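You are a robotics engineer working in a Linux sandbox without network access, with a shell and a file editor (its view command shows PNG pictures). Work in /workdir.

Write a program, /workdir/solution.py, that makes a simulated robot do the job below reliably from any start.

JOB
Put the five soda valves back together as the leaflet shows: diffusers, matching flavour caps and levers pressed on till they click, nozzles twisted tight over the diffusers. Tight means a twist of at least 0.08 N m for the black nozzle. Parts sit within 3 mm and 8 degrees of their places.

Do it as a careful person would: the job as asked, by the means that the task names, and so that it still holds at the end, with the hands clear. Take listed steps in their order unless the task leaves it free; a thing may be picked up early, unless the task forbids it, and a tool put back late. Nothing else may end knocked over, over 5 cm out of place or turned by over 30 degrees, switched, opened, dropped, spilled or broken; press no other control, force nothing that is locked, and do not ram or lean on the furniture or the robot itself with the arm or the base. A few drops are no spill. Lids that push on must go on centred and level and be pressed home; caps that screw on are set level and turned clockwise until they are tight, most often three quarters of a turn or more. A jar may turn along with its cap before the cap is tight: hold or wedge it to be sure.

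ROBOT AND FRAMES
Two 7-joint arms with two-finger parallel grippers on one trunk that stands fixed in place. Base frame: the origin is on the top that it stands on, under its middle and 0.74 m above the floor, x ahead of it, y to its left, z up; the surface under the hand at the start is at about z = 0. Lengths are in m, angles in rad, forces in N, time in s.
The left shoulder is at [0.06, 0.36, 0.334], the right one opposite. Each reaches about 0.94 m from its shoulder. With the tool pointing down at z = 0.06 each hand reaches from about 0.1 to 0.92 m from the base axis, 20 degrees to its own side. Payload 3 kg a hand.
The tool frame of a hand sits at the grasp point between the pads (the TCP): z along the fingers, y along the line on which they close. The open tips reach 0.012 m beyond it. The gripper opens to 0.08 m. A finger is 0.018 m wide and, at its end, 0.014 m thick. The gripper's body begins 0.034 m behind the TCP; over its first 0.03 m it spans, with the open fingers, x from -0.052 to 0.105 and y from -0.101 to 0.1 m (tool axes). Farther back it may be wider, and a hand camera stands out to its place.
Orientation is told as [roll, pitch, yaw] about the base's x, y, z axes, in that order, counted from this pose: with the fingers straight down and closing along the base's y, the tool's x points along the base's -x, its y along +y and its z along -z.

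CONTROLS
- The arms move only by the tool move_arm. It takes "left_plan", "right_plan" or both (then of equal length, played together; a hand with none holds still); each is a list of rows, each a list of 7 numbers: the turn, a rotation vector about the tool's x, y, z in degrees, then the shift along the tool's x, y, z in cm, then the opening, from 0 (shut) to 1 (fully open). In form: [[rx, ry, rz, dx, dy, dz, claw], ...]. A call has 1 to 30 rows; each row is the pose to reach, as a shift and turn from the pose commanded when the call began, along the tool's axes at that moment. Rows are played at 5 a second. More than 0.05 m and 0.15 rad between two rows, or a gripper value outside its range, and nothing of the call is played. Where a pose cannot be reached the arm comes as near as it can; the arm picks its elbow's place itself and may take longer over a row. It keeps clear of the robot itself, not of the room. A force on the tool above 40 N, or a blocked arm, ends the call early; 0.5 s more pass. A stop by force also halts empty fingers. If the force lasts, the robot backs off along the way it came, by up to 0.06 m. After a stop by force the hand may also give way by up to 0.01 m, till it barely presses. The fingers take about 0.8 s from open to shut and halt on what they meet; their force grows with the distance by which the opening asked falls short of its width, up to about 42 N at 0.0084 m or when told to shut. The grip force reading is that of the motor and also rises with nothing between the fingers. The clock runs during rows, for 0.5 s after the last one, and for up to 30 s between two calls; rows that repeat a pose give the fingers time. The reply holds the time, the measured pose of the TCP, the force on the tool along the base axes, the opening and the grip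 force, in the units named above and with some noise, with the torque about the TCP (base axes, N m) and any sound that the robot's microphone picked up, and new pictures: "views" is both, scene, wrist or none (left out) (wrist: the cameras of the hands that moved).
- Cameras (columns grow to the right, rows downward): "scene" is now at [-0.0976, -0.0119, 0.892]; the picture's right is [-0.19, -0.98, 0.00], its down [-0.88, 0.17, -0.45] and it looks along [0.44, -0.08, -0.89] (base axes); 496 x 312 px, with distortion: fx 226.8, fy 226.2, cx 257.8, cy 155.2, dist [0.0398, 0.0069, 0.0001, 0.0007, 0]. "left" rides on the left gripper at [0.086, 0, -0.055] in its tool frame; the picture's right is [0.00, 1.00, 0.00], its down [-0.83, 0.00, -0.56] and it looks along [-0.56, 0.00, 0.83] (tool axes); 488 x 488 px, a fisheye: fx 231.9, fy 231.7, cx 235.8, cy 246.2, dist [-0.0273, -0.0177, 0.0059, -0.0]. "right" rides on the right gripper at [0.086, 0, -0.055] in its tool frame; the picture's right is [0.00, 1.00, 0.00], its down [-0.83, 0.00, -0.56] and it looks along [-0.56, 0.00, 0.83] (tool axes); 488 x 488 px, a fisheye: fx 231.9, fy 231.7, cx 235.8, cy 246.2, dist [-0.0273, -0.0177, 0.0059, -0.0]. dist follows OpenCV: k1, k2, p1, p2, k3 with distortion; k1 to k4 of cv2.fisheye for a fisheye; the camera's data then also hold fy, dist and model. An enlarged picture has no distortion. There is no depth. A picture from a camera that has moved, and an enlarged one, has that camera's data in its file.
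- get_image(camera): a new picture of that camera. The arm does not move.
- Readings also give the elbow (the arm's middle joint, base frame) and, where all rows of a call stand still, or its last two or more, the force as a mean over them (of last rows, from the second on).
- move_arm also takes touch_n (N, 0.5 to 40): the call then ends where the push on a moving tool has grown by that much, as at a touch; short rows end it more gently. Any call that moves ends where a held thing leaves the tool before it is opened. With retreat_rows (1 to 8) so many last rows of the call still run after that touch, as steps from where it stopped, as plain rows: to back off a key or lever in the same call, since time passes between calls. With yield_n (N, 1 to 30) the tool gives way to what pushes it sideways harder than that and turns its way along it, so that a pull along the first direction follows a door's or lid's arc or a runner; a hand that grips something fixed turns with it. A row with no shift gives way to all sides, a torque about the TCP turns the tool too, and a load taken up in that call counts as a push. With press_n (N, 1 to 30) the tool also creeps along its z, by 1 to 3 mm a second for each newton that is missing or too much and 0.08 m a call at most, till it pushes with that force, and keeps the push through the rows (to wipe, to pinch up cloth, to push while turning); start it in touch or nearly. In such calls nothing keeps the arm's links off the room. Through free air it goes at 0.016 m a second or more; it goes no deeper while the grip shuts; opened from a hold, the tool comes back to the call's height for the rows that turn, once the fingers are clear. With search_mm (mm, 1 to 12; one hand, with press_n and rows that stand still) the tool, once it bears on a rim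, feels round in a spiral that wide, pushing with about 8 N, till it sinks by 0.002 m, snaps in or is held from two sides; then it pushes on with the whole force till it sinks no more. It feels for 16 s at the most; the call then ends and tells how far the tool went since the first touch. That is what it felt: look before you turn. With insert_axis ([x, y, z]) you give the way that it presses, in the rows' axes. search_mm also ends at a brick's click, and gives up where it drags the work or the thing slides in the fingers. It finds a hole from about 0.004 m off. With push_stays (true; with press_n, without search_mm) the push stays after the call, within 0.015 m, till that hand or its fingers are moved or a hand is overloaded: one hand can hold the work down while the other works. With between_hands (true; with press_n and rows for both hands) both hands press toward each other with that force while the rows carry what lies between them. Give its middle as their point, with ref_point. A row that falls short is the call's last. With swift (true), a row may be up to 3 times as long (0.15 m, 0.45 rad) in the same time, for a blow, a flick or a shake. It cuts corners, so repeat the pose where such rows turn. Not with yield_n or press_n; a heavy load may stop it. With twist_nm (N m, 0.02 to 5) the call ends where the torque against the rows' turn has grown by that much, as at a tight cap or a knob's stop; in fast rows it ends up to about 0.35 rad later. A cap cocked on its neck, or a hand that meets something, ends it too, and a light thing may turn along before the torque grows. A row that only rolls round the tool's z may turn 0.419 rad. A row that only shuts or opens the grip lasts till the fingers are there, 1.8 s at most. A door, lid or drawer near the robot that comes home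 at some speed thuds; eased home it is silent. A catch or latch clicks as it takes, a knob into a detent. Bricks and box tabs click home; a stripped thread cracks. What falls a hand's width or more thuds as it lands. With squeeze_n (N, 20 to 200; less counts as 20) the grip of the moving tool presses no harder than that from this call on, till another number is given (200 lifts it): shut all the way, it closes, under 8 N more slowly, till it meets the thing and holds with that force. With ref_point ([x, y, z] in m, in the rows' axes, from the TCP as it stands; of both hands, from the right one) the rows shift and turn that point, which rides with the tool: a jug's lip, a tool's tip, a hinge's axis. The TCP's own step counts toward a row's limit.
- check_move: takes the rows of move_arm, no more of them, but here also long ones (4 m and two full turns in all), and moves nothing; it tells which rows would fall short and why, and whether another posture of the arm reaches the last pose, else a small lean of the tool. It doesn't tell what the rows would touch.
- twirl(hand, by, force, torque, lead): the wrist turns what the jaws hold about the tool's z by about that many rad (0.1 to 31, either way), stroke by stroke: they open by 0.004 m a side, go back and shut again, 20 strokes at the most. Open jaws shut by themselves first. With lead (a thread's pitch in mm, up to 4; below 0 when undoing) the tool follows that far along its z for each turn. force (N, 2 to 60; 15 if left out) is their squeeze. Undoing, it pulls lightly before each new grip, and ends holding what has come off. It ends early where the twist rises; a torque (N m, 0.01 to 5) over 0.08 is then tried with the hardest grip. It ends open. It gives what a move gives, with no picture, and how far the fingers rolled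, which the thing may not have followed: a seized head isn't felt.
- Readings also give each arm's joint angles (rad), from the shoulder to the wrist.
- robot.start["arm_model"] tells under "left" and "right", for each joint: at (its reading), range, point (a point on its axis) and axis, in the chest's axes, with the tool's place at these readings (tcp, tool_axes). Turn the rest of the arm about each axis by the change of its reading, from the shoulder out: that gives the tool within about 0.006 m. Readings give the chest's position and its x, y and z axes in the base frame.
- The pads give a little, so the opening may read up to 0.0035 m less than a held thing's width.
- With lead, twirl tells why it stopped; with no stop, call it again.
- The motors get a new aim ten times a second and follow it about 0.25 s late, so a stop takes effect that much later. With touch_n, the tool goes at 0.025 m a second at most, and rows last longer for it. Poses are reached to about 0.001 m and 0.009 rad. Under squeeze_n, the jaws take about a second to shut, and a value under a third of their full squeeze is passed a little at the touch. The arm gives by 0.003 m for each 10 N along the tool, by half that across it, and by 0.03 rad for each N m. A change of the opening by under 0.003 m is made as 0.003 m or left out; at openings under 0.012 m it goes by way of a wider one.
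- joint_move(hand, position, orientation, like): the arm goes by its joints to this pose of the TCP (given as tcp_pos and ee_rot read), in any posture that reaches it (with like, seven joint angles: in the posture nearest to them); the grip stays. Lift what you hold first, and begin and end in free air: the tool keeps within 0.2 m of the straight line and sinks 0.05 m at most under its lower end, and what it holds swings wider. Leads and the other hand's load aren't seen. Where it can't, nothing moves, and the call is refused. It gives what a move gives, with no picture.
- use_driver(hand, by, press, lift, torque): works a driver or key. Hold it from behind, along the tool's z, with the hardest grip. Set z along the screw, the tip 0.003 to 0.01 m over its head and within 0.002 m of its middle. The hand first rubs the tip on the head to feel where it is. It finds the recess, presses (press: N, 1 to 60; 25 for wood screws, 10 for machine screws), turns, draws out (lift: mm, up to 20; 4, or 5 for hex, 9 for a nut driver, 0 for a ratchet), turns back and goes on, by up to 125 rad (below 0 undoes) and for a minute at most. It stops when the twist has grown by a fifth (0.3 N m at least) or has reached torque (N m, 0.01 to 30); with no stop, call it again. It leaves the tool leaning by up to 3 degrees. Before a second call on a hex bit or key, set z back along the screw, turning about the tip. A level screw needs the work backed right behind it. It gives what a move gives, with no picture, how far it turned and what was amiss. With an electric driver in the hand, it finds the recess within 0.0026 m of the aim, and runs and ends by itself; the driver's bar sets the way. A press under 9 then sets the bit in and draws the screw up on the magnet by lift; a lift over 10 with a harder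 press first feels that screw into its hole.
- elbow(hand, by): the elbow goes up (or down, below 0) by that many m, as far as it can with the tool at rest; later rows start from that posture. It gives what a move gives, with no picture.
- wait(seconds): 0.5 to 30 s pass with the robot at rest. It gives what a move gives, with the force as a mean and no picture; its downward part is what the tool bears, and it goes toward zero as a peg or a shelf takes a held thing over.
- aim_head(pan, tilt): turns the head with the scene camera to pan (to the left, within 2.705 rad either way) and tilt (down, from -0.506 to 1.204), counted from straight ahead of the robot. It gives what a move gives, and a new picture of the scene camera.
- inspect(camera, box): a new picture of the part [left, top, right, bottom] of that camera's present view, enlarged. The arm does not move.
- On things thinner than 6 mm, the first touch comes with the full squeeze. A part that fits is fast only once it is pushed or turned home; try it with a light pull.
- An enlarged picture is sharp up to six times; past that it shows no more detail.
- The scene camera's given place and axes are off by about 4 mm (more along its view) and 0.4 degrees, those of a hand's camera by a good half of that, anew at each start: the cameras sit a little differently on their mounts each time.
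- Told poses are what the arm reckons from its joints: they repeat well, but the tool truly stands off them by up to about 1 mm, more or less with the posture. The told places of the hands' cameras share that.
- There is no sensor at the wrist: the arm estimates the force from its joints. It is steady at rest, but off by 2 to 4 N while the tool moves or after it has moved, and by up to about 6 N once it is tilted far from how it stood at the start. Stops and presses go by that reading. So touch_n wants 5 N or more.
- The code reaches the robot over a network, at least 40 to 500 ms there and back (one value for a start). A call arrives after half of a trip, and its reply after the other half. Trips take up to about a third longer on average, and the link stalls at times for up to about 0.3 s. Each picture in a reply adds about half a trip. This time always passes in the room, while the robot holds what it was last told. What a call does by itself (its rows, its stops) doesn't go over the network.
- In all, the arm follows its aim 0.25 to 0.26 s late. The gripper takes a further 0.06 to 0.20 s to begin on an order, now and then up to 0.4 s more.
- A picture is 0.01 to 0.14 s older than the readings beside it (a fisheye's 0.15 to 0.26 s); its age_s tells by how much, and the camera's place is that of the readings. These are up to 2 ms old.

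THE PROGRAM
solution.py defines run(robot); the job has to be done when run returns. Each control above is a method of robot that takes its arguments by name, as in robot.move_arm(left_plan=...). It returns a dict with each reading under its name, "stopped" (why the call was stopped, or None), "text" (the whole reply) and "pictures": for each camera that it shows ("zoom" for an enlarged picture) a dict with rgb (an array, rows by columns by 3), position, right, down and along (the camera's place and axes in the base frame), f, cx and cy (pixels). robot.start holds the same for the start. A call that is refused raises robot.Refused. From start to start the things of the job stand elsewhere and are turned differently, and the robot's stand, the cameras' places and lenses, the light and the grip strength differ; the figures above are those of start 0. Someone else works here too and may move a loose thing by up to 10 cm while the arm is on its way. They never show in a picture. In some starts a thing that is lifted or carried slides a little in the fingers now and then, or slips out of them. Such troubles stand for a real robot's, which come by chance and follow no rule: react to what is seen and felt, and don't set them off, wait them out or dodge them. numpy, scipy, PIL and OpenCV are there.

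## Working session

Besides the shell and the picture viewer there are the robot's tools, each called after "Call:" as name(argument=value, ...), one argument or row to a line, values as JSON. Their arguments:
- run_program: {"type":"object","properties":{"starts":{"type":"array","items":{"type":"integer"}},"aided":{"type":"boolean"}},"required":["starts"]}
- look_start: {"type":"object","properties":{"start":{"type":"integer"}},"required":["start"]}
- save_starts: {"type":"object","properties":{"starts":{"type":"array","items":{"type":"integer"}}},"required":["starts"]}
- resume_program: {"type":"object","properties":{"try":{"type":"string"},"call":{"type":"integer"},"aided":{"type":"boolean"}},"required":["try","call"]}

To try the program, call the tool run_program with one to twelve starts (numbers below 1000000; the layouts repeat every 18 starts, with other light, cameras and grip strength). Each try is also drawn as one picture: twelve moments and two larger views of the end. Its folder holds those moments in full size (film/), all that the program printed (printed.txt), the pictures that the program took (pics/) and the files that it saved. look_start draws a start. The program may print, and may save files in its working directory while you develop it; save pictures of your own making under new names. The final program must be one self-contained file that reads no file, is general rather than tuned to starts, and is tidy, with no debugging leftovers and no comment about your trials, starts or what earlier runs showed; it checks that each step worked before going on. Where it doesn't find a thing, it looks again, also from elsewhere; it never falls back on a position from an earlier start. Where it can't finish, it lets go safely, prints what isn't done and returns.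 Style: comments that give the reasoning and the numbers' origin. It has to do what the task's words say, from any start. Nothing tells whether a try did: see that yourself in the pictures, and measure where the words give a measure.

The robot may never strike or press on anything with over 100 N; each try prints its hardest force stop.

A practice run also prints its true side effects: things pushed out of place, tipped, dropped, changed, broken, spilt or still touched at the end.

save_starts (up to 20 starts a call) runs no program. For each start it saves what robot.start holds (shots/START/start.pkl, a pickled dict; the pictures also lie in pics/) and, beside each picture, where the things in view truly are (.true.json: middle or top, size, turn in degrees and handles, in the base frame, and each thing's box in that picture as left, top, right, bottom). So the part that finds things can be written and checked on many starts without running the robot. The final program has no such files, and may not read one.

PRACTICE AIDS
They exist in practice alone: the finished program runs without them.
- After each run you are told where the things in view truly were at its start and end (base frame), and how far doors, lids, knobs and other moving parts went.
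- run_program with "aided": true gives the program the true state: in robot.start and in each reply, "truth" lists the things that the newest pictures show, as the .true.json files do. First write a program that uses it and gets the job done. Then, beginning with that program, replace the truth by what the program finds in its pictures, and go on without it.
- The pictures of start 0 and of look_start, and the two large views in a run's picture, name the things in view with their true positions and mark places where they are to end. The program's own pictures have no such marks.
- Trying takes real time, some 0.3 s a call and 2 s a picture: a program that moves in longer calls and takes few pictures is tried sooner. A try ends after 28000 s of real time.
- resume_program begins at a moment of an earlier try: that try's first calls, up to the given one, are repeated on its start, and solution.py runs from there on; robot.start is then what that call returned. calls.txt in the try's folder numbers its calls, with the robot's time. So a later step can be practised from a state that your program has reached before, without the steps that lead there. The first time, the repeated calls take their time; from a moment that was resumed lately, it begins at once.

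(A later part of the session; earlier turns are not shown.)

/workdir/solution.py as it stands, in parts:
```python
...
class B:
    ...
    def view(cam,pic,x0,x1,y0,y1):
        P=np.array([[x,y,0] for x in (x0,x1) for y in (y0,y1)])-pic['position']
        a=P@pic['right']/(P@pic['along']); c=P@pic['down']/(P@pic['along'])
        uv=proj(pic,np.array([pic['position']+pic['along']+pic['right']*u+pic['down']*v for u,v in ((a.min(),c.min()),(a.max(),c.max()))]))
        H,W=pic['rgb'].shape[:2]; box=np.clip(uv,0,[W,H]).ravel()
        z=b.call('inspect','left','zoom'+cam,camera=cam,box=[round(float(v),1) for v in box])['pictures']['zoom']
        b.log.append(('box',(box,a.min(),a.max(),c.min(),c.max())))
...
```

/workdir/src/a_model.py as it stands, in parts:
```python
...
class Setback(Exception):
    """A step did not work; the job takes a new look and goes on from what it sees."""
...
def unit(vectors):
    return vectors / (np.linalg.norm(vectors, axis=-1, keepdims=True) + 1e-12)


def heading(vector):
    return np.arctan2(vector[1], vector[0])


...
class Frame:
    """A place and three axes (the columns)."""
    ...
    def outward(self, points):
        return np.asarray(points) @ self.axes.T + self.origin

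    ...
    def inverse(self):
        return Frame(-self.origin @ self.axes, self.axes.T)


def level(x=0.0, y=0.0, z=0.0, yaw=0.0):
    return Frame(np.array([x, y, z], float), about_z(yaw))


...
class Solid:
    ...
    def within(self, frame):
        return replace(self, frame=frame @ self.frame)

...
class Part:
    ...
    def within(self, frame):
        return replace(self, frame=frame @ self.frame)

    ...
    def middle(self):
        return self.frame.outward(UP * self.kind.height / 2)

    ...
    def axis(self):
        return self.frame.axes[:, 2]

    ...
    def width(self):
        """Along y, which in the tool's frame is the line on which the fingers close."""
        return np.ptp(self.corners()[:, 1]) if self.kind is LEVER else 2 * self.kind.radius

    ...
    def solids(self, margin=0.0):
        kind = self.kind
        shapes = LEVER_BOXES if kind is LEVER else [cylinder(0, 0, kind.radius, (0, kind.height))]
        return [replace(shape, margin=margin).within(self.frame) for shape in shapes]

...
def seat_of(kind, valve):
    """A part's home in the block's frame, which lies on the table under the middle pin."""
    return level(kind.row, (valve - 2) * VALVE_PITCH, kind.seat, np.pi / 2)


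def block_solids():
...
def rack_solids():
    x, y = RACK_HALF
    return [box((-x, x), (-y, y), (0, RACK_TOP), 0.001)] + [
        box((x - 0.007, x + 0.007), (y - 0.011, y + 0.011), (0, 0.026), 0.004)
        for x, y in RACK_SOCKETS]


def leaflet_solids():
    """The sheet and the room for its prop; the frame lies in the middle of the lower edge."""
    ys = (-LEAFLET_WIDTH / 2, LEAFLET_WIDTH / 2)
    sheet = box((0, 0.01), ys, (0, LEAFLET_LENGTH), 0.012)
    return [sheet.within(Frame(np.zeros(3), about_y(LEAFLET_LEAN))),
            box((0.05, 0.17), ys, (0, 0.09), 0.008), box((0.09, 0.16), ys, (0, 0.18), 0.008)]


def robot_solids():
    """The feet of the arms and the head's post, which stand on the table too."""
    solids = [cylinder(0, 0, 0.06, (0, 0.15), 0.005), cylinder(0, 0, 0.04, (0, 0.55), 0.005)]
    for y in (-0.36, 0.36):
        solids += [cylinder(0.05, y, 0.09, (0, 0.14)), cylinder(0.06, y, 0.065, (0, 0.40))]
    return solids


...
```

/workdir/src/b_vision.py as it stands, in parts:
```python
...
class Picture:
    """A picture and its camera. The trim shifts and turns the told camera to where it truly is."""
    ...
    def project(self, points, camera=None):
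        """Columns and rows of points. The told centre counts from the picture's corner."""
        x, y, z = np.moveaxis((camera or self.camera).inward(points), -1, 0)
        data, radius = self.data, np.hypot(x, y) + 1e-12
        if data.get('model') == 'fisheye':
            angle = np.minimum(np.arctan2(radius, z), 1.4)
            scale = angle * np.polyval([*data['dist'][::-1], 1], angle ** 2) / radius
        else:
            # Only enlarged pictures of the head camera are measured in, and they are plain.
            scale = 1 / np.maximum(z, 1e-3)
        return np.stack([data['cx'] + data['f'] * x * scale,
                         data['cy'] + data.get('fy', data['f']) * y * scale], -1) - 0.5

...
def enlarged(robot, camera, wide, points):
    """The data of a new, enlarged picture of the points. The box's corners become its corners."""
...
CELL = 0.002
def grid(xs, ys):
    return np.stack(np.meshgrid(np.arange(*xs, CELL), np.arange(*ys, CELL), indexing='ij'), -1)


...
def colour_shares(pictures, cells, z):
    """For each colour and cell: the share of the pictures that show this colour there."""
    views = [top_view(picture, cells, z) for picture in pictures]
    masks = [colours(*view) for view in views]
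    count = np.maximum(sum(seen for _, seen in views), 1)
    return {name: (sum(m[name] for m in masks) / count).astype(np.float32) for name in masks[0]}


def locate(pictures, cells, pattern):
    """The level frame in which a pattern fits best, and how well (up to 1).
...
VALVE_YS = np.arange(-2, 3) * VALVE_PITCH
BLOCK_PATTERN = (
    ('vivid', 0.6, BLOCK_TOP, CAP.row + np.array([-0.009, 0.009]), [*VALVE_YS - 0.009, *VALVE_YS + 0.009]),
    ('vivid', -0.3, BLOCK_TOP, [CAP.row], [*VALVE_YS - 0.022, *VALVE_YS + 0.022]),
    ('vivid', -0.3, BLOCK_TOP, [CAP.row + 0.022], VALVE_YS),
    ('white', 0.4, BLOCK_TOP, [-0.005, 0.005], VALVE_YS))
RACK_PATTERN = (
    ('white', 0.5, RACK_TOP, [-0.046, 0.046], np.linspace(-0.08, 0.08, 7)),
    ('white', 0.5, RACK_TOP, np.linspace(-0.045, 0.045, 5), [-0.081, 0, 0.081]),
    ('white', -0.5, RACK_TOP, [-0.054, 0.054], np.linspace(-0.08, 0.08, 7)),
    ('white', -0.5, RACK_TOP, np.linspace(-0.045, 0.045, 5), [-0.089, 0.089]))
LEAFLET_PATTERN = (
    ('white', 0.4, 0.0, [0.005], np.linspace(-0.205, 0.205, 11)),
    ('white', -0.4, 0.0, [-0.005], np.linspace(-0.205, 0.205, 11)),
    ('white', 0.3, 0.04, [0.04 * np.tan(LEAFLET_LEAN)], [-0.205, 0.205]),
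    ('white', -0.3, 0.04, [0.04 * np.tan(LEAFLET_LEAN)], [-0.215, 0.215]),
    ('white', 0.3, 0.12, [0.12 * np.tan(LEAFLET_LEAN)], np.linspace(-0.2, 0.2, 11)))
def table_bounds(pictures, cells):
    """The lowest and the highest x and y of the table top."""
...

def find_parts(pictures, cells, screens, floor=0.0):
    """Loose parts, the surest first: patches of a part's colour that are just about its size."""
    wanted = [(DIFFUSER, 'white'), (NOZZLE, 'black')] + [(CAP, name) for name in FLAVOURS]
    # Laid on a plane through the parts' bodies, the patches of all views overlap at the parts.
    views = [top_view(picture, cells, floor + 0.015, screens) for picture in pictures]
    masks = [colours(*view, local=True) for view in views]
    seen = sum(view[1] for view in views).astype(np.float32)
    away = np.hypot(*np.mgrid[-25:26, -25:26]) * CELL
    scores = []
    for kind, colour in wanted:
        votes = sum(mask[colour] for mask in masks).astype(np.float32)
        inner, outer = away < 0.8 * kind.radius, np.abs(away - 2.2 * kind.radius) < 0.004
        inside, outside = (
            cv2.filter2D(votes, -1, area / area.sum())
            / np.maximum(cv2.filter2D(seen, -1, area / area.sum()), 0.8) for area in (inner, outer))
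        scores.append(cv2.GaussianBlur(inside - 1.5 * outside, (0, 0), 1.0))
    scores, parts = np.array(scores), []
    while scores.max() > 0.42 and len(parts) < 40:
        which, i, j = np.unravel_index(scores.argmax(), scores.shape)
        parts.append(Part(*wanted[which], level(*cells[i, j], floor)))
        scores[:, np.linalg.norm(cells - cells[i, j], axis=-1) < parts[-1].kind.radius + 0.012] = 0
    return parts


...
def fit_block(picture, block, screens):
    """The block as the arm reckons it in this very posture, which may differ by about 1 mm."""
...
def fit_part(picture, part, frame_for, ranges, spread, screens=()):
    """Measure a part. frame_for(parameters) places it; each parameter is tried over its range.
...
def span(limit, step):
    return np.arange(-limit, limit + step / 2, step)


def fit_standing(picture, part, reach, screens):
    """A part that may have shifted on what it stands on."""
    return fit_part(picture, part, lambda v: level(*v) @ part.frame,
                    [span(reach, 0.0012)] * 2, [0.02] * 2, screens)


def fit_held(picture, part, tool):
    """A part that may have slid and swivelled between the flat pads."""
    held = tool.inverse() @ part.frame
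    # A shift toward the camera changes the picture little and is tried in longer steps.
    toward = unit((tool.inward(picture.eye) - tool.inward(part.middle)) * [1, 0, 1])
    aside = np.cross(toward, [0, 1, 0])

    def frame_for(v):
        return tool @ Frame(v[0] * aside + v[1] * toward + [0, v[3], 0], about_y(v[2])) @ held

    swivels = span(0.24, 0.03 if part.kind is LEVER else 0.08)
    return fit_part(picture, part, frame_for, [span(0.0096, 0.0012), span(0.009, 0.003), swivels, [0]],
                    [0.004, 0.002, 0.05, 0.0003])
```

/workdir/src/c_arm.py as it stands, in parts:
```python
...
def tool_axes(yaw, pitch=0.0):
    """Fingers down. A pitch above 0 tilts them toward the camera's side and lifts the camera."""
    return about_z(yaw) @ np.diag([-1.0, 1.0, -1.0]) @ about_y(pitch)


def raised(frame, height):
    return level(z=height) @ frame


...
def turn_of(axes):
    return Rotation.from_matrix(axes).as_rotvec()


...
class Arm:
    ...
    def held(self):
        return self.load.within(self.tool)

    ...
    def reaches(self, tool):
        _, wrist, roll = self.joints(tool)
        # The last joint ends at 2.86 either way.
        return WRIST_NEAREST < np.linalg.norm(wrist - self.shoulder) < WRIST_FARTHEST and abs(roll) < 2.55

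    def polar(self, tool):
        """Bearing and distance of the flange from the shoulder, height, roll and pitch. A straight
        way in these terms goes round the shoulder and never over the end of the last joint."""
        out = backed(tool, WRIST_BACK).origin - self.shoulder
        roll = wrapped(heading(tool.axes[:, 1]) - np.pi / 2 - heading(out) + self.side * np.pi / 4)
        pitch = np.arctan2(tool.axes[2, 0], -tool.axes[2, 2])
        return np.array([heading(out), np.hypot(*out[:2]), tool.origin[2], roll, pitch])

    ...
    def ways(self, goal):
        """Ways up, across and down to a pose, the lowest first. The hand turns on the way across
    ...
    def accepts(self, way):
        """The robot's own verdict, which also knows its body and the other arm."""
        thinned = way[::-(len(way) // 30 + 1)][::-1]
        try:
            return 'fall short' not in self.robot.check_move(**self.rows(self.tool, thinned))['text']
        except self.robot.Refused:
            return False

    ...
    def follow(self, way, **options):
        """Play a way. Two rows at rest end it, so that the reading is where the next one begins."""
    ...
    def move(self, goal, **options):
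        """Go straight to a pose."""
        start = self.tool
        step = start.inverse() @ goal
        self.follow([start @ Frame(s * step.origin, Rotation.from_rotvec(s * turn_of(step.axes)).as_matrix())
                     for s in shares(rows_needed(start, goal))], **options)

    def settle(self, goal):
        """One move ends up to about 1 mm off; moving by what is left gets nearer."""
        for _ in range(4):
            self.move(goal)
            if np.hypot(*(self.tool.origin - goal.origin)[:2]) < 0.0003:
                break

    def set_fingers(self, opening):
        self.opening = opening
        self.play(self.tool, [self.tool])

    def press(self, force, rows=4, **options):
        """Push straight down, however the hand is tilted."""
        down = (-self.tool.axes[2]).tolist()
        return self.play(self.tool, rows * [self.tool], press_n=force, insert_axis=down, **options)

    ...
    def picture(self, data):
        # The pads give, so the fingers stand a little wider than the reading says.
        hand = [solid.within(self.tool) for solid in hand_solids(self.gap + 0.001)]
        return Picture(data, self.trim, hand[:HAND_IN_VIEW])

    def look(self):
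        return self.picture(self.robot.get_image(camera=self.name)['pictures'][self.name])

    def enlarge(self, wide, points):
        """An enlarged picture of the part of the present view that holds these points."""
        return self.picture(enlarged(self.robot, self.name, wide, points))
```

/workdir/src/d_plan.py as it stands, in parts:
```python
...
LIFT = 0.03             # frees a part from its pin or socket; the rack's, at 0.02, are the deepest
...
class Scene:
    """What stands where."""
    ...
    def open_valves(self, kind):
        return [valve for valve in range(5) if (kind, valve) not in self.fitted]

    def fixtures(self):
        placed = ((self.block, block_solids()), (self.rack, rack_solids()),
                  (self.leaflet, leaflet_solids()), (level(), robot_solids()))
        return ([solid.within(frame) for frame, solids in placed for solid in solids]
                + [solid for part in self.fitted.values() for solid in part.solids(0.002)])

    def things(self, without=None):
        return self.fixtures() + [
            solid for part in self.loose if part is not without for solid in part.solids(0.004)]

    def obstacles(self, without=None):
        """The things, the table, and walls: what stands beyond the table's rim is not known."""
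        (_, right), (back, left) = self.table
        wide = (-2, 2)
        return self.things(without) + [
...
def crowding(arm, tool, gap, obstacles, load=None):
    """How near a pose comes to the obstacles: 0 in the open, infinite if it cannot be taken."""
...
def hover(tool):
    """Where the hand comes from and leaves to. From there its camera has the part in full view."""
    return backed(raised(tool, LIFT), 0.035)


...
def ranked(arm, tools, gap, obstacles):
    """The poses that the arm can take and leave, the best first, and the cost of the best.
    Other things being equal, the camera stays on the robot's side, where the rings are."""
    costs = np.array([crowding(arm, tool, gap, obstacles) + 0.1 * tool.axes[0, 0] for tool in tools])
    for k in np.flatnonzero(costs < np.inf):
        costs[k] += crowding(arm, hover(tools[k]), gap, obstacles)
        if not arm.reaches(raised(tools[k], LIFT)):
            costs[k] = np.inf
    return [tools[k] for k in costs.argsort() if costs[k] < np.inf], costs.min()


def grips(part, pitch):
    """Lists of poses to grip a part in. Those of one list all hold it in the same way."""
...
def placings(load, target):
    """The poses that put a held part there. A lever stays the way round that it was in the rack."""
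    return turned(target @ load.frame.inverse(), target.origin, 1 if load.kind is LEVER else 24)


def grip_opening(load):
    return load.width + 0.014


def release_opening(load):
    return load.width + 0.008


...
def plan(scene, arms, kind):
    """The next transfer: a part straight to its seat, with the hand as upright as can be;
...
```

```bash
cd /workdir && cat > src/e_job.py <<'E'

# ------------------------------------------------------------------------------------ the job

ORDER = (DIFFUSER, NOZZLE, CAP, LEVER)
MOST_SETBACKS = 25
LIGHT_PUSH = 6          # just clear of the 2 to 4 N by which the force reading is off
FIRM_PUSH = 28          # push fits take up to 24 N, and the reading may be 4 N high
TIGHT = 0.22            # N m; well over the 0.08 asked for, as the twist is only estimated
SURE = 0.5              # the share of a part's edges that has to show for it to be there


class Job:
    def __init__(self, robot):
        self.robot = robot
        self.arms = [Arm(robot, 'left'), Arm(robot, 'right')]
        self.scene = None

    def run(self):
        self.get_to_know_the_place()
        setbacks = 0
        for kind in ORDER:
            while self.scene.open_valves(kind):
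                try:
                    self.next_step(kind)
                except Setback as setback:
                    setbacks += 1
                    if setbacks > MOST_SETBACKS:
                        raise
                    print(f'Looking again: {setback}')
                    self.recover()
        self.rest(*self.arms)

    # Getting about

    def travel(self, arm, ends, without=None):
        """Go along the first clear way to the start of one of these lists of poses, all of which
        the arm has to accept; gives the last pose of that list."""
        obstacles, gap = self.scene.obstacles(without), max(arm.gap, arm.opening)
        for poses in ends[:10]:
            asked = 0
            for way in arm.ways(poses[0]):
                if all(crowding(arm, pose, gap, obstacles, arm.load) < 0.2 + np.inf * 0 for pose in way):
                    if arm.accepts(way + poses[1:]):
                        arm.follow(way)
                        return poses[-1]
                    asked += 1
                    if asked == 3:
                        break
        raise Setback(f'the {arm.name} arm finds no clear way')

    def approach(self, arm, tools):
        return self.travel(arm, [[hover(tool), raised(tool, LIFT), tool] for tool in tools])

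    def rest(self, *arms):
        for arm in arms:
            if not arm.resting:
                self.travel(arm, [[arm.rest]])

    # Looking

    def overview(self):
        """Enlarged pictures from the resting hands: each of its own side and of the middle."""
        pictures = []
        for arm in self.arms:
            wide = arm.look()
            for ys in ((0.05, 0.75), (-0.3, 0.3)):
                corners = list(itertools.product((0.02, 0.75), arm.side * np.array(ys), [0]))
                pictures.append(arm.enlarge(wide, corners))
        return pictures

    def head_view(self):
        wide = Picture(self.robot.aim_head(pan=0, tilt=1.05)['pictures']['scene'])
        return [Picture(enlarged(self.robot, 'scene', wide, list(itertools.product((0.05, 0.8), ys, [0]))))
                for ys in ((-0.1, 0.75), (-0.75, 0.1))]

    def get_to_know_the_place(self):
        for arm in self.arms:
            # Nothing is mapped yet, so the hands first rise well over the leaflet's 0.28.
            arm.move(raised(arm.tool, 0.42 - arm.tool.origin[2]))
            arm.move(arm.rest)
        pictures = self.overview()
        low, high = table_bounds(pictures + self.head_view(), grid((0, 0.95), (-1, 1)))
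        cells, frames = grid(*zip(low, high)), []
        for name, pattern in (('block', BLOCK_PATTERN), ('rack', RACK_PATTERN), ('leaflet', LEAFLET_PATTERN)):
            frame, score = locate(pictures, cells, pattern)
            if score < 0.3:
                raise Setback(f'the {name} is not in view')
            frames.append(frame)
        self.scene = Scene((low, high), *frames)
        self.survey(pictures)
        for arm in self.arms:
            self.calibrate(arm)
            self.rest(arm)
        pictures = self.overview()
        self.scene.flavours = ring_flavours(pictures, cells, self.scene.block)
        self.survey(pictures)

    def calibrate(self, arm):
        scene, pictures = self.scene, []
        for yaw, height in ((-90, 0.13), (-45, 0.2), (0, 0.12), (45, 0.2), (90, 0.13), (160, 0.17)):
            views = [[scene.block @ Frame(np.array([CAP.row + x, y, height]), tool_axes(-arm.side * np.radians(yaw)))]
                     for x in (0, 0.04) for y in sorted(VALVE_YS, key=abs)]
            try:
                self.travel(arm, [view for view in views if arm.reaches(view[0])])
                pictures.append(arm.look())
            except Setback:
                continue
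        arm.trim, block, support = calibrate(pictures, scene.block, scene.things())
        if len(pictures) < 3 or support < SURE:
            raise Setback(f'the {arm.name} camera does not show the rings well enough')
        scene.block = level(*block.origin[:2], 0, heading(block.axes[:, 0]))

    def survey(self, pictures):
        scene = self.scene
        low, high = scene.table
        if not scene.loose:
            scene.loose = [Part(LEVER, 'black', scene.rack @ level(*xy, RACK_TOP, np.pi / 2)) for xy in RACK_SOCKETS]
        scene.loose = [part for part in scene.loose if part.kind is LEVER]
        scene.loose += find_parts(pictures, grid(*zip(low + 0.02, high - 0.02)), scene.things())

    def close_up(self, arm, part, around=0.013, wide=None):
        box_round = [solid.frame.outward(sign * (solid.half + around))
                     for solid in part.solids() for sign in np.array(list(itertools.product((-1, 1), repeat=3)))]
        return arm.enlarge(wide or arm.look(), box_round)

    # Handling

    def next_step(self, kind):
        transfer = plan(self.scene, self.arms, kind)
        if not transfer:
            raise Setback(f'no {kind.name} is in view and in reach')
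        arm = transfer.arm
        self.rest(*(other for other in self.arms if other is not arm))
        self.pick(arm, transfer.part, transfer.grips)
        if transfer.valve is None:
            self.set_down(arm, transfer.target)
        else:
            self.fit(arm, transfer.valve)

    def pick(self, arm, part, tools):
        scene = self.scene
        arm.set_fingers(grip_opening(part.within(tools[0].inverse())))
        grip = self.approach(arm, tools)
        seen, support = fit_standing(self.close_up(arm, part), part, 0.011, scene.things(without=part))
        if support < SURE:
            raise Setback(f'the {part.name} is not where it was')
        grip = level(*seen.middle - part.middle) @ grip
        arm.settle(raised(grip, LIFT))
        arm.move(grip, touch_n=12)
        arm.settle(grip)
        arm.set_fingers(0.0)
        load = seen.within(arm.tool.inverse())
        # The pads give, so the opening reads up to 0.0035 under the width.
        if not -0.0045 < arm.gap - load.width < 0.002:
            raise Setback(f'the fingers missed the {part.name}')
        arm.load = load.within(level(y=-load.middle[1]))
        scene.loose.remove(part)
        self.leave(arm)

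    def leave(self, arm):
        tool = arm.tool
        arm.follow([raised(tool, LIFT * share) for share in shares(4)] + [hover(tool)])

    def carry(self, arm, target):
        tools, _ = ranked(arm, placings(arm.load, target), release_opening(arm.load), self.scene.obstacles())
        tool = self.approach(arm, tools)
        arm.move(raised(tool, LIFT))
        return tool

    def let_go(self, arm):
        load, arm.load = arm.load, None
        arm.set_fingers(release_opening(load))

    def set_down(self, arm, target):
        tool = self.carry(arm, target)
        arm.move(raised(tool, 0.003), touch_n=12)
        arm.press(LIGHT_PUSH)
        self.scene.loose.append(replace(arm.load, frame=target))
        self.let_go(arm)
        self.leave(arm)

    def fit(self, arm, valve):
        scene, kind = self.scene, arm.load.kind
        self.carry(arm, scene.seat(kind, valve))
        wide = arm.look()
        seat = fit_block(wide, scene.block, scene.things() + arm.held.solids()) @ seat_of(kind, valve)
        part, support = fit_held(self.close_up(arm, arm.held, 0.008, wide), arm.held, arm.tool)
        if support < SURE:
            raise Setback(f'the {part.name} is not in the fingers as it was gripped')
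        arm.load = part.within(arm.tool.inverse())
        # The hand turns by the least that brings the part upright.
        upright = Rotation.from_rotvec(np.cross(part.axis, UP)).as_matrix() @ part.frame.axes
        home = Frame(seat.origin, seat.axes if kind is LEVER else upright) @ arm.load.frame.inverse()
        arm.settle(raised(home, kind.mouth - kind.seat + 0.003))
        arm.press(LIGHT_PUSH, rows=8)
        if kind is NOZZLE:
            self.screw_on(arm, seat)
        else:
            reply = arm.press(FIRM_PUSH, search_mm=4)
            if 'heard' not in reply:
                raise Setback(f'the {part.name} did not click')
            self.let_go(arm)
        scene.fitted[kind, valve] = replace(part, frame=scene.seat(kind, valve))
        self.leave(arm)
        part = replace(part, frame=seat)
        seen, support = fit_seated(self.close_up(arm, part, 0.008), part, scene.things(without=scene.fitted[kind, valve]))

    def screw_on(self, arm, seat):
        if arm.held.frame.origin[2] > NOZZLE.mouth - 0.001:
            arm.press(10, search_mm=4)
        self.let_go(arm)
        yaw = heading(arm.tool.axes[:, 1]) - np.pi / 2
        arm.settle(Frame(seat.origin + UP * (NOZZLE.grip + 0.004), tool_axes(yaw)))
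        reply = arm.call(self.robot.twirl, hand=arm.name, by=9, force=30, torque=TIGHT, lead=4)
        arm.opening = arm.gap
        if 'torque asked for' not in (reply['stopped'] or ''):
            raise Setback('the nozzle did not come tight')

    def recover(self):
        raise Setback('no recovery yet')


def run(robot):
    job = Job(robot)
    try:
        job.run()
    except Setback as setback:
        print(f'Not finished: {setback}')
E
python - <<'E'
p='/workdir/src/e_job.py'; s=open(p).read()
s=s.replace("< 0.2 + np.inf * 0","< np.inf")
open(p,'w').write(s)
p='/workdir/src/d_plan.py'; s=open(p).read()
s=s.replace('''    def fixtures(self):
        placed = ((self.block, block_solids()), (self.rack, rack_solids()),
                  (self.leaflet, leaflet_solids()), (level(), robot_solids()))
        return ([solid.within(frame) for frame, solids in placed for solid in solids]
                + [solid for part in self.fitted.values() for solid in part.solids(0.002)])

    def things(self, without=None):
        return self.fixtures() + [
            solid for part in self.loose if part is not without for solid in part.solids(0.004)]
''','''    def things(self, without=None):
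        placed = ((self.block, block_solids()), (self.rack, rack_solids()),
                  (self.leaflet, leaflet_solids()), (level(), robot_solids()))
        things = [solid.within(frame) for frame, solids in placed for solid in solids]
        for parts, margin in ((self.fitted.values(), 0.002), (self.loose, 0.004)):
            things += [solid for part in parts if part is not without for solid in part.solids(margin)]
        return things
''')
open(p,'w').write(s)
p='/workdir/src/b_vision.py'; s=open(p).read()
s=s.replace('''def find_parts(''','''def ring_flavours(pictures, cells, block):
    """The flavour of each valve, by the ring round its stud. Each flavour occurs once."""
    shares = colour_shares(pictures, cells, BLOCK_TOP)
    rings = [np.abs(np.linalg.norm(cells - block.outward([CAP.row, y, 0])[:2], axis=-1) - 0.011) < 0.004
             for y in VALVE_YS]
    votes = [[shares[flavour][ring].mean() for flavour in FLAVOURS] for ring in rings]
    return [list(FLAVOURS)[k] for k in linear_sum_assignment(votes, maximize=True)[1]]


def find_parts(''')
s=s.replace('''def fit_held(''','''def fit_seated(picture, part, screens):
    """A part that may stand too high on its seat, or beside it."""
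    aside = unit(np.cross(picture.eye - part.middle, UP))
    return fit_part(picture, part, lambda v: level(*v[0] * aside + v[1] * UP) @ part.frame,
                    [span(0.0036, 0.0012), span(0.0084, 0.0012) + 0.006], [0.02] * 2, screens)


def fit_held(''')
s=s.replace("""            # Only enlarged pictures of the head camera are measured in, and they are plain.
""","""            # Enlarged pictures are plain; the head's wide view only serves to aim them.
""")
open(p,'w').write(s)
E
cat > src/z_debug.py <<'E'


# ================= DEBUG HOOKS (development only)
import pickle as _pk, time as _t, traceback as _tb
np.set_printoptions(precision=4, suppress=True, linewidth=200)
_LOG = []; _S = {'n': 0, 'truth': None, 'clock': 0, 't0': _t.time()}
def _say(*a):
    with open('trace.txt', 'a') as f: print(f"[{_S['n']} {_S['clock']:.0f}s]", *a, file=f)
class _Spy:
    def __init__(s, robot): s._r = robot; s.start = robot.start; s.Refused = robot.Refused
    def __getattr__(s, name):
        def call(**kw):
            r = getattr(s._r, name)(**kw); _S['n'] += 1
            if r.get('truth'): _S['truth'] = r['truth']
            _S['clock'] = r.get('clock', _S['clock'])
            h = kw.get('hand') or next((k[:-5] for k in kw if k.endswith('_plan')), None)
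            if name == 'check_move':
                if 'short' in r['text']: _say('  CHECK', r['text'][:260])
            elif h and 'clock' in r:
                extra = [l[:200] for l in r['text'].split('\n') if not l.startswith(('clock', 'left_', 'right_', 'chest', 'head pan', 'left joints', 'right joints', 'stops so'))]
                _say('   .', name[:5], h[0], {k: v for k, v in kw.items() if not k.endswith(('_plan', 'axis', 'hand'))} or '', *[r[h + k] for k in ('_tcp_pos', '_ee_rot', '_contact_force', '_finger_gap')], 'j3', r[h + '_joint angles'][2], 'el', r[h + '_elbow'][2], extra or '', r['stopped'] if name == 'twirl' else '')
            return r
        return call
def _near(part):
    T = [t for t in _S['truth'] or [] if t['name'].endswith(part.kind.name)]
    if not T: return ''
    t = min(T, key=lambda t: np.linalg.norm(part.middle - t['centre']))
    return f"vs truth {np.round((part.middle - t['centre']) * 1000, 1)} tilt {t['tilt']} {t['name']}"
def _wrap(name, tell):
    old = globals()[name]
    def new(*a, **k):
        t = _t.time(); r = old(*a, **k); _LOG.append((name, _S['n'], _freeze(a), _freeze(r), _S['truth'])); _say(name, tell(a, r), '%.1fs' % (_t.time() - t)); return r
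    globals()[name] = new
def _freeze(x):
    if isinstance(x, Picture):
        d = dict(x.data); key = id(x.data['rgb'])
        d['rgb'] = _S.setdefault(key, (x.data['rgb'], cv2.imencode('.png', np.asarray(x.data['rgb']))[1]))[1]
        step = x.told.inverse() @ x.camera
        return ('@Picture', d, np.r_[step.origin, turn_of(step.axes)], _freeze(x.screens))
    if isinstance(x, Frame): return ('@Frame', x.origin, x.axes)
    if isinstance(x, Solid): return ('@Solid', _freeze(x.frame), x.half, x.margin, x.rounding)
    if isinstance(x, Kind): return ('@Kind', x.name)
    if isinstance(x, Part): return ('@Part', _freeze(x.kind), x.colour, _freeze(x.frame))
    if isinstance(x, Scene): return ('@Scene', _freeze(vars(x)))
    if isinstance(x, (Arm, Transfer)): return None
    if isinstance(x, dict): return {_freeze(k): _freeze(v) for k, v in x.items()}
    if isinstance(x, (list, tuple)): return type(x)(_freeze(v) for v in x)
    if isinstance(x, np.ndarray) and x.ndim == 3: return ('@grid', x[0, 0], x[-1, -1])
    return x
for _n in [n for n in globals() if n in ('fit_standing', 'fit_held', 'fit_seated', 'fit_loose')]:
    _wrap(_n, lambda a, r: f"{r[0].name} {r[0].middle} sup {r[1]:.2f} moved {np.round((r[0].middle - a[1].middle) * 1000, 1)} axis {r[0].axis.round(2)} {_near(r[0])}")
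_wrap('fit_block', lambda a, r: np.round((r.origin - a[1].origin) * 1000, 2))
_wrap('calibrate', lambda a, r: f"{len(a[0])} views trim {r[0]} block {r[1].origin} {heading(r[1].axes[:, 0]):.4f} sup {r[2]:.2f}")
_wrap('locate', lambda a, r: f"{r[0].origin} {heading(r[0].axes[:, 0]):.3f} {r[1]:.2f}")
_wrap('table_bounds', lambda a, r: r)
_wrap('ring_flavours', lambda a, r: r)
_wrap('find_parts', lambda a, r: [f"{p.name} {p.middle[:2].round(3)}" for p in r])
_wrap('plan', lambda a, r: r and f"{r.part.name} {r.part.middle[:2]} {r.arm.name} valve {r.valve} to {r.target.origin} grips {len(r.grips)} pitch {np.degrees(r.arm.polar(r.grips[0])[4]):.0f} cost {r.cost:.2f}")
_run = run
def print(*a, _p=print, **k):
    _p(*a, **k)
    if 'file' not in k: _say('PRINT', *a)
def run(robot):
    try: _run(_Spy(robot))
    finally:
        _pk.dump(_LOG, open('log.pkl', 'wb')); print('calls', _S['n'], 'clock', _S['clock'], 'real %.0f' % (_t.time() - _S['t0']))
E
cat >> tools/dev.py <<'E'
def thaw(x):
    if isinstance(x,tuple) and x and isinstance(x[0],str) and x[0].startswith('@'):
        k=x[0][1:]
        if k=='Picture':
            d=dict(x[1]); d['rgb']=cv2.imdecode(d['rgb'],1); return Picture(d,x[2],thaw(x[3]))
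        if k=='Kind': return globals()[x[1].upper()]
        if k=='grid': return grid(*zip(x[1],x[2]+CELL/2))
        if k=='Scene':
            s=Scene.__new__(Scene); vars(s).update(thaw(x[1])); return s
        return globals()[k](*map(thaw,x[1:]))
    if isinstance(x,dict): return {thaw(k):thaw(v) for k,v in x.items()}
    if isinstance(x,(list,tuple)): return type(x)(thaw(v) for v in x)
    return x
def entries(run,*names):
    for name,n,a,r,truth in pickle.load(open(glob.glob(f'/workdir/runs/{run}*/log.pkl')[0],'rb')):
        if name in names: yield name,n,thaw(a),thaw(r),truth
np.set_printoptions(precision=4,suppress=True,linewidth=200)
E
cat > tools/build.sh <<'E'
#!/bin/sh
cd /workdir; cat src/[a-y]_*.py > solution.py; [ "$1" = final ] || cat src/z_debug.py >> solution.py; python -m pyflakes solution.py 2>/dev/null; python -c "import runpy; runpy.run_path('solution.py')"; wc -l solution.py
E
chmod +x tools/build.sh; tools/build.sh; df -h /workdir | tail -1; python --version
```

```text
1340 solution.py
/dev/vda        252G  1.5G   80G   2% /
Python 3.13.15
```

Call:
run_program(
  starts=[2],
  aided=true,
)

```text
start 2: the program ran to its end; ended at 53 s after 47 calls; force stops 0; side effects: none; picture: runs/011_start2/film.png
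truly, at the start (base frame, m): white diffuser middle [0.506, 0.412, 0.011], turned 57.0 degrees; white diffuser middle [0.21, 0.555, 0.011], turned -111.0 degrees; white diffuser middle [0.186, 0.122, 0.011], turned 153.0 degrees; white diffuser middle [0.221, 0.484, 0.011], turned -46.0 degrees; white diffuser middle [0.562, 0.479, 0.011], turned -135.0 degrees; black nozzle middle [0.525, 0.563, 0.022], turned 44.0 degrees; black nozzle middle [0.445, 0.321, 0.022], turned 105.0 degrees; black nozzle middle [0.166, 0.217, 0.022], turned -142.0 degrees; black nozzle middle [0.382, 0.402, 0.022], turned -19.0 degrees; black nozzle middle [0.416, 0.254, 0.022], turned 29.0 degrees; brown flavour cap middle [0.435, -0.044, 0.009], turned 72.0 degrees; orange flavour cap middle [0.413, -0.349, 0.009], turned -40.0 degrees; blue flavour cap middle [0.125, -0.219, 0.009], turned -131.0 degrees; green flavour cap middle [0.287, -0.234, 0.009], turned -19.0 degrees; red flavour cap middle [0.444, 0.056, 0.009], turned 17.0 degrees; cup lever middle [0.375, -0.155, 0.05], turned -90.0 degrees
truly, at the end (base frame, m): white diffuser middle [0.21, 0.555, 0.011], turned -111.0 degrees; white diffuser middle [0.186, 0.122, 0.011], turned 153.0 degrees; white diffuser middle [0.221, 0.484, 0.011], turned -46.0 degrees; black nozzle middle [0.525, 0.563, 0.022], turned 44.0 degrees; black nozzle middle [0.445, 0.321, 0.022], turned 105.0 degrees; black nozzle middle [0.166, 0.217, 0.022], turned -142.0 degrees; black nozzle middle [0.382, 0.402, 0.022], turned -19.0 degrees; black nozzle middle [0.416, 0.254, 0.022], turned 29.0 degrees; brown flavour cap middle [0.435, -0.044, 0.009], turned 72.0 degrees; orange flavour cap middle [0.413, -0.349, 0.009], turned -40.0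 degrees; blue flavour cap middle [0.125, -0.219, 0.009], turned -131.0 degrees; green flavour cap middle [0.287, -0.234, 0.009], turned -19.0 degrees; red flavour cap middle [0.444, 0.056, 0.009], turned 17.0 degrees; cup lever middle [0.375, -0.155, 0.05], turned -90.0 degrees; cup lever middle [0.375, -0.215, 0.05], turned -90.0 degrees; cup lever middle [0.375, -0.275, 0.05], turned -90.0 degrees
Not finished: stopped in row 9 (right hand): the arm was blocked (forearm on something outside); the commanded pose is now the measured one
calls 47 clock 53.2 real 42
```

```bash
cd /workdir && cut -c1-330 runs/011_start2/trace.txt
```

```text
[1 2s]    . move_ l  [0.3407, 0.4325, 0.4201] [0.0, 0.0, 0.0] [0.0, -0.1, -1.1] 0.0799 j3 -0.033 el 0.5998  
[2 4s]    . move_ l  [0.3104, 0.3601, 0.6203] [0.002, 0.384, 0.0] [-0.5, 0.6, -1.6] 0.0799 j3 0.105 el 0.6459  
[3 5s]    . move_ r  [0.6152, 0.0052, 0.4199] [0.0, 0.0, 0.002] [0.8, -1.6, -0.5] 0.0799 j3 0.099 el 0.6029  
[4 9s]    . move_ r  [0.3096, -0.359, 0.62] [0.004, 0.382, 0.002] [0.9, 0.3, -1.3] 0.0799 j3 -0.183 el 0.645  
[13 11s] table_bounds (array([ 0.   , -0.538]), array([0.744, 0.774])) 0.6s
[13 11s] locate [0.314 0.12  0.   ] 0.000 0.80 0.4s
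[13 11s] locate [ 0.402 -0.216  0.   ] 0.026 0.60 0.5s
[13 11s] locate [0.512 0.156 0.   ] -0.026 0.81 0.7s
[13 11s] find_parts ['black nozzle [0.52  0.558]', 'blue cap [ 0.124 -0.218]', 'black nozzle [0.164 0.218]', 'red cap [0.44  0.054]', 'white diffuser [0.206 0.554]', 'white diffuser [0.218 0.482]', 'brown cap [ 0.432 -0.046]', 'orange cap [ 0.41 -0.35]', 'black nozzle [0.382 0.4  ]', 'white diffuser [0.506 0.412]', 'white diffus
[15 18s]    . move_ l  [0.2623, 0.1196, 0.2005] [-0.004, -0.002, 0.78] [-0.1, 1.0, -2.0] 0.0799 j3 1.103 el 0.553  
[18 20s]    . move_ l  [0.2623, 0.1198, 0.1193] [0.0, 0.003, 0.009] [1.0, 1.6, -1.7] 0.0799 j3 1.354 el 0.6172  
[21 23s]    . move_ l  [0.2628, 0.1202, 0.1998] [-0.002, -0.004, -0.791] [0.5, -1.3, -1.8] 0.0799 j3 0.92 el 0.6022  
[24 25s]    . move_ l  [0.2622, 0.1196, 0.1307] [-0.004, 0.003, -1.567] [1.3, 0.7, -0.1] 0.0799 j3 0.972 el 0.6461  
[27 28s]    . move_ l  [0.2623, 0.1198, 0.1699] [-0.002, 0.005, -2.794] [-1.2, 0.4, -2.5] 0.0799 j3 0.634 el 0.646  
[28 28s] calibrate 5 views trim [ 0.0017  0.0006  0.0008 -0.0044  0.0017  0.0003] block [ 0.3145  0.1205 -0.0001] -0.0018 sup 0.99 0.4s
[30 34s]    . move_ l  [0.311, 0.3616, 0.6194] [0.0, 0.384, 0.002] [-0.5, 1.1, -0.4] 0.0799 j3 0.487 el 0.6262  
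[32 39s]    . move_ r  [0.302, -0.0167, 0.1994] [-0.004, 0.002, -0.789] [0.6, -1.8, -0.2] 0.0799 j3 0.724 el 0.656  
[35 41s]    . move_ r  [0.2633, 0.1198, 0.1194] [-0.002, -0.004, -0.001] [1.2, 0.2, -0.8] 0.0799 j3 0.719 el 0.604  
[38 44s]    . move_ r  [0.2634, 0.1207, 0.2003] [0.004, 0.005, 0.784] [-0.7, -0.8, -1.6] 0.0799 j3 1.03 el 0.6333  
[41 46s]    . move_ r  [0.2631, 0.121, 0.1295] [-0.002, 0.002, 1.565] [0.9, 0.0, 0.9] 0.0799 j3 0.948 el 0.596  
[44 50s]    . move_ r  [0.2629, 0.1206, 0.1708] [-0.004, 0.0, 2.796] [0.6, -0.2, -1.9] 0.0799 j3 1.269 el 0.5889  
[45 50s] calibrate 5 views trim [ 0.0008 -0.0013 -0.0009 -0.0033 -0.0003 -0.004 ] block [0.3136 0.1203 0.    ] 0.0026 sup 1.00 0.4s
[47 53s]    . move_ r  [0.3907, -0.0672, 0.3227] [-0.007, 0.128, 1.845] [1.8, -0.6, -1.2] 0.0799 j3 2.169 el 0.633 ['the right forearm leant on something, up to 77 N', 'hardest press of base, trunk or arm so far: 38 N', 'stopped in row 9 (right hand): the arm was blocked (forearm on something outside); the commanded pose is now 
[47 53s] PRINT Not finished: stopped in row 9 (right hand): the arm was blocked (forearm on something outside); the commanded pose is now the measured one
[47 53s] PRINT calls 47 clock 53.2 real 42
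```

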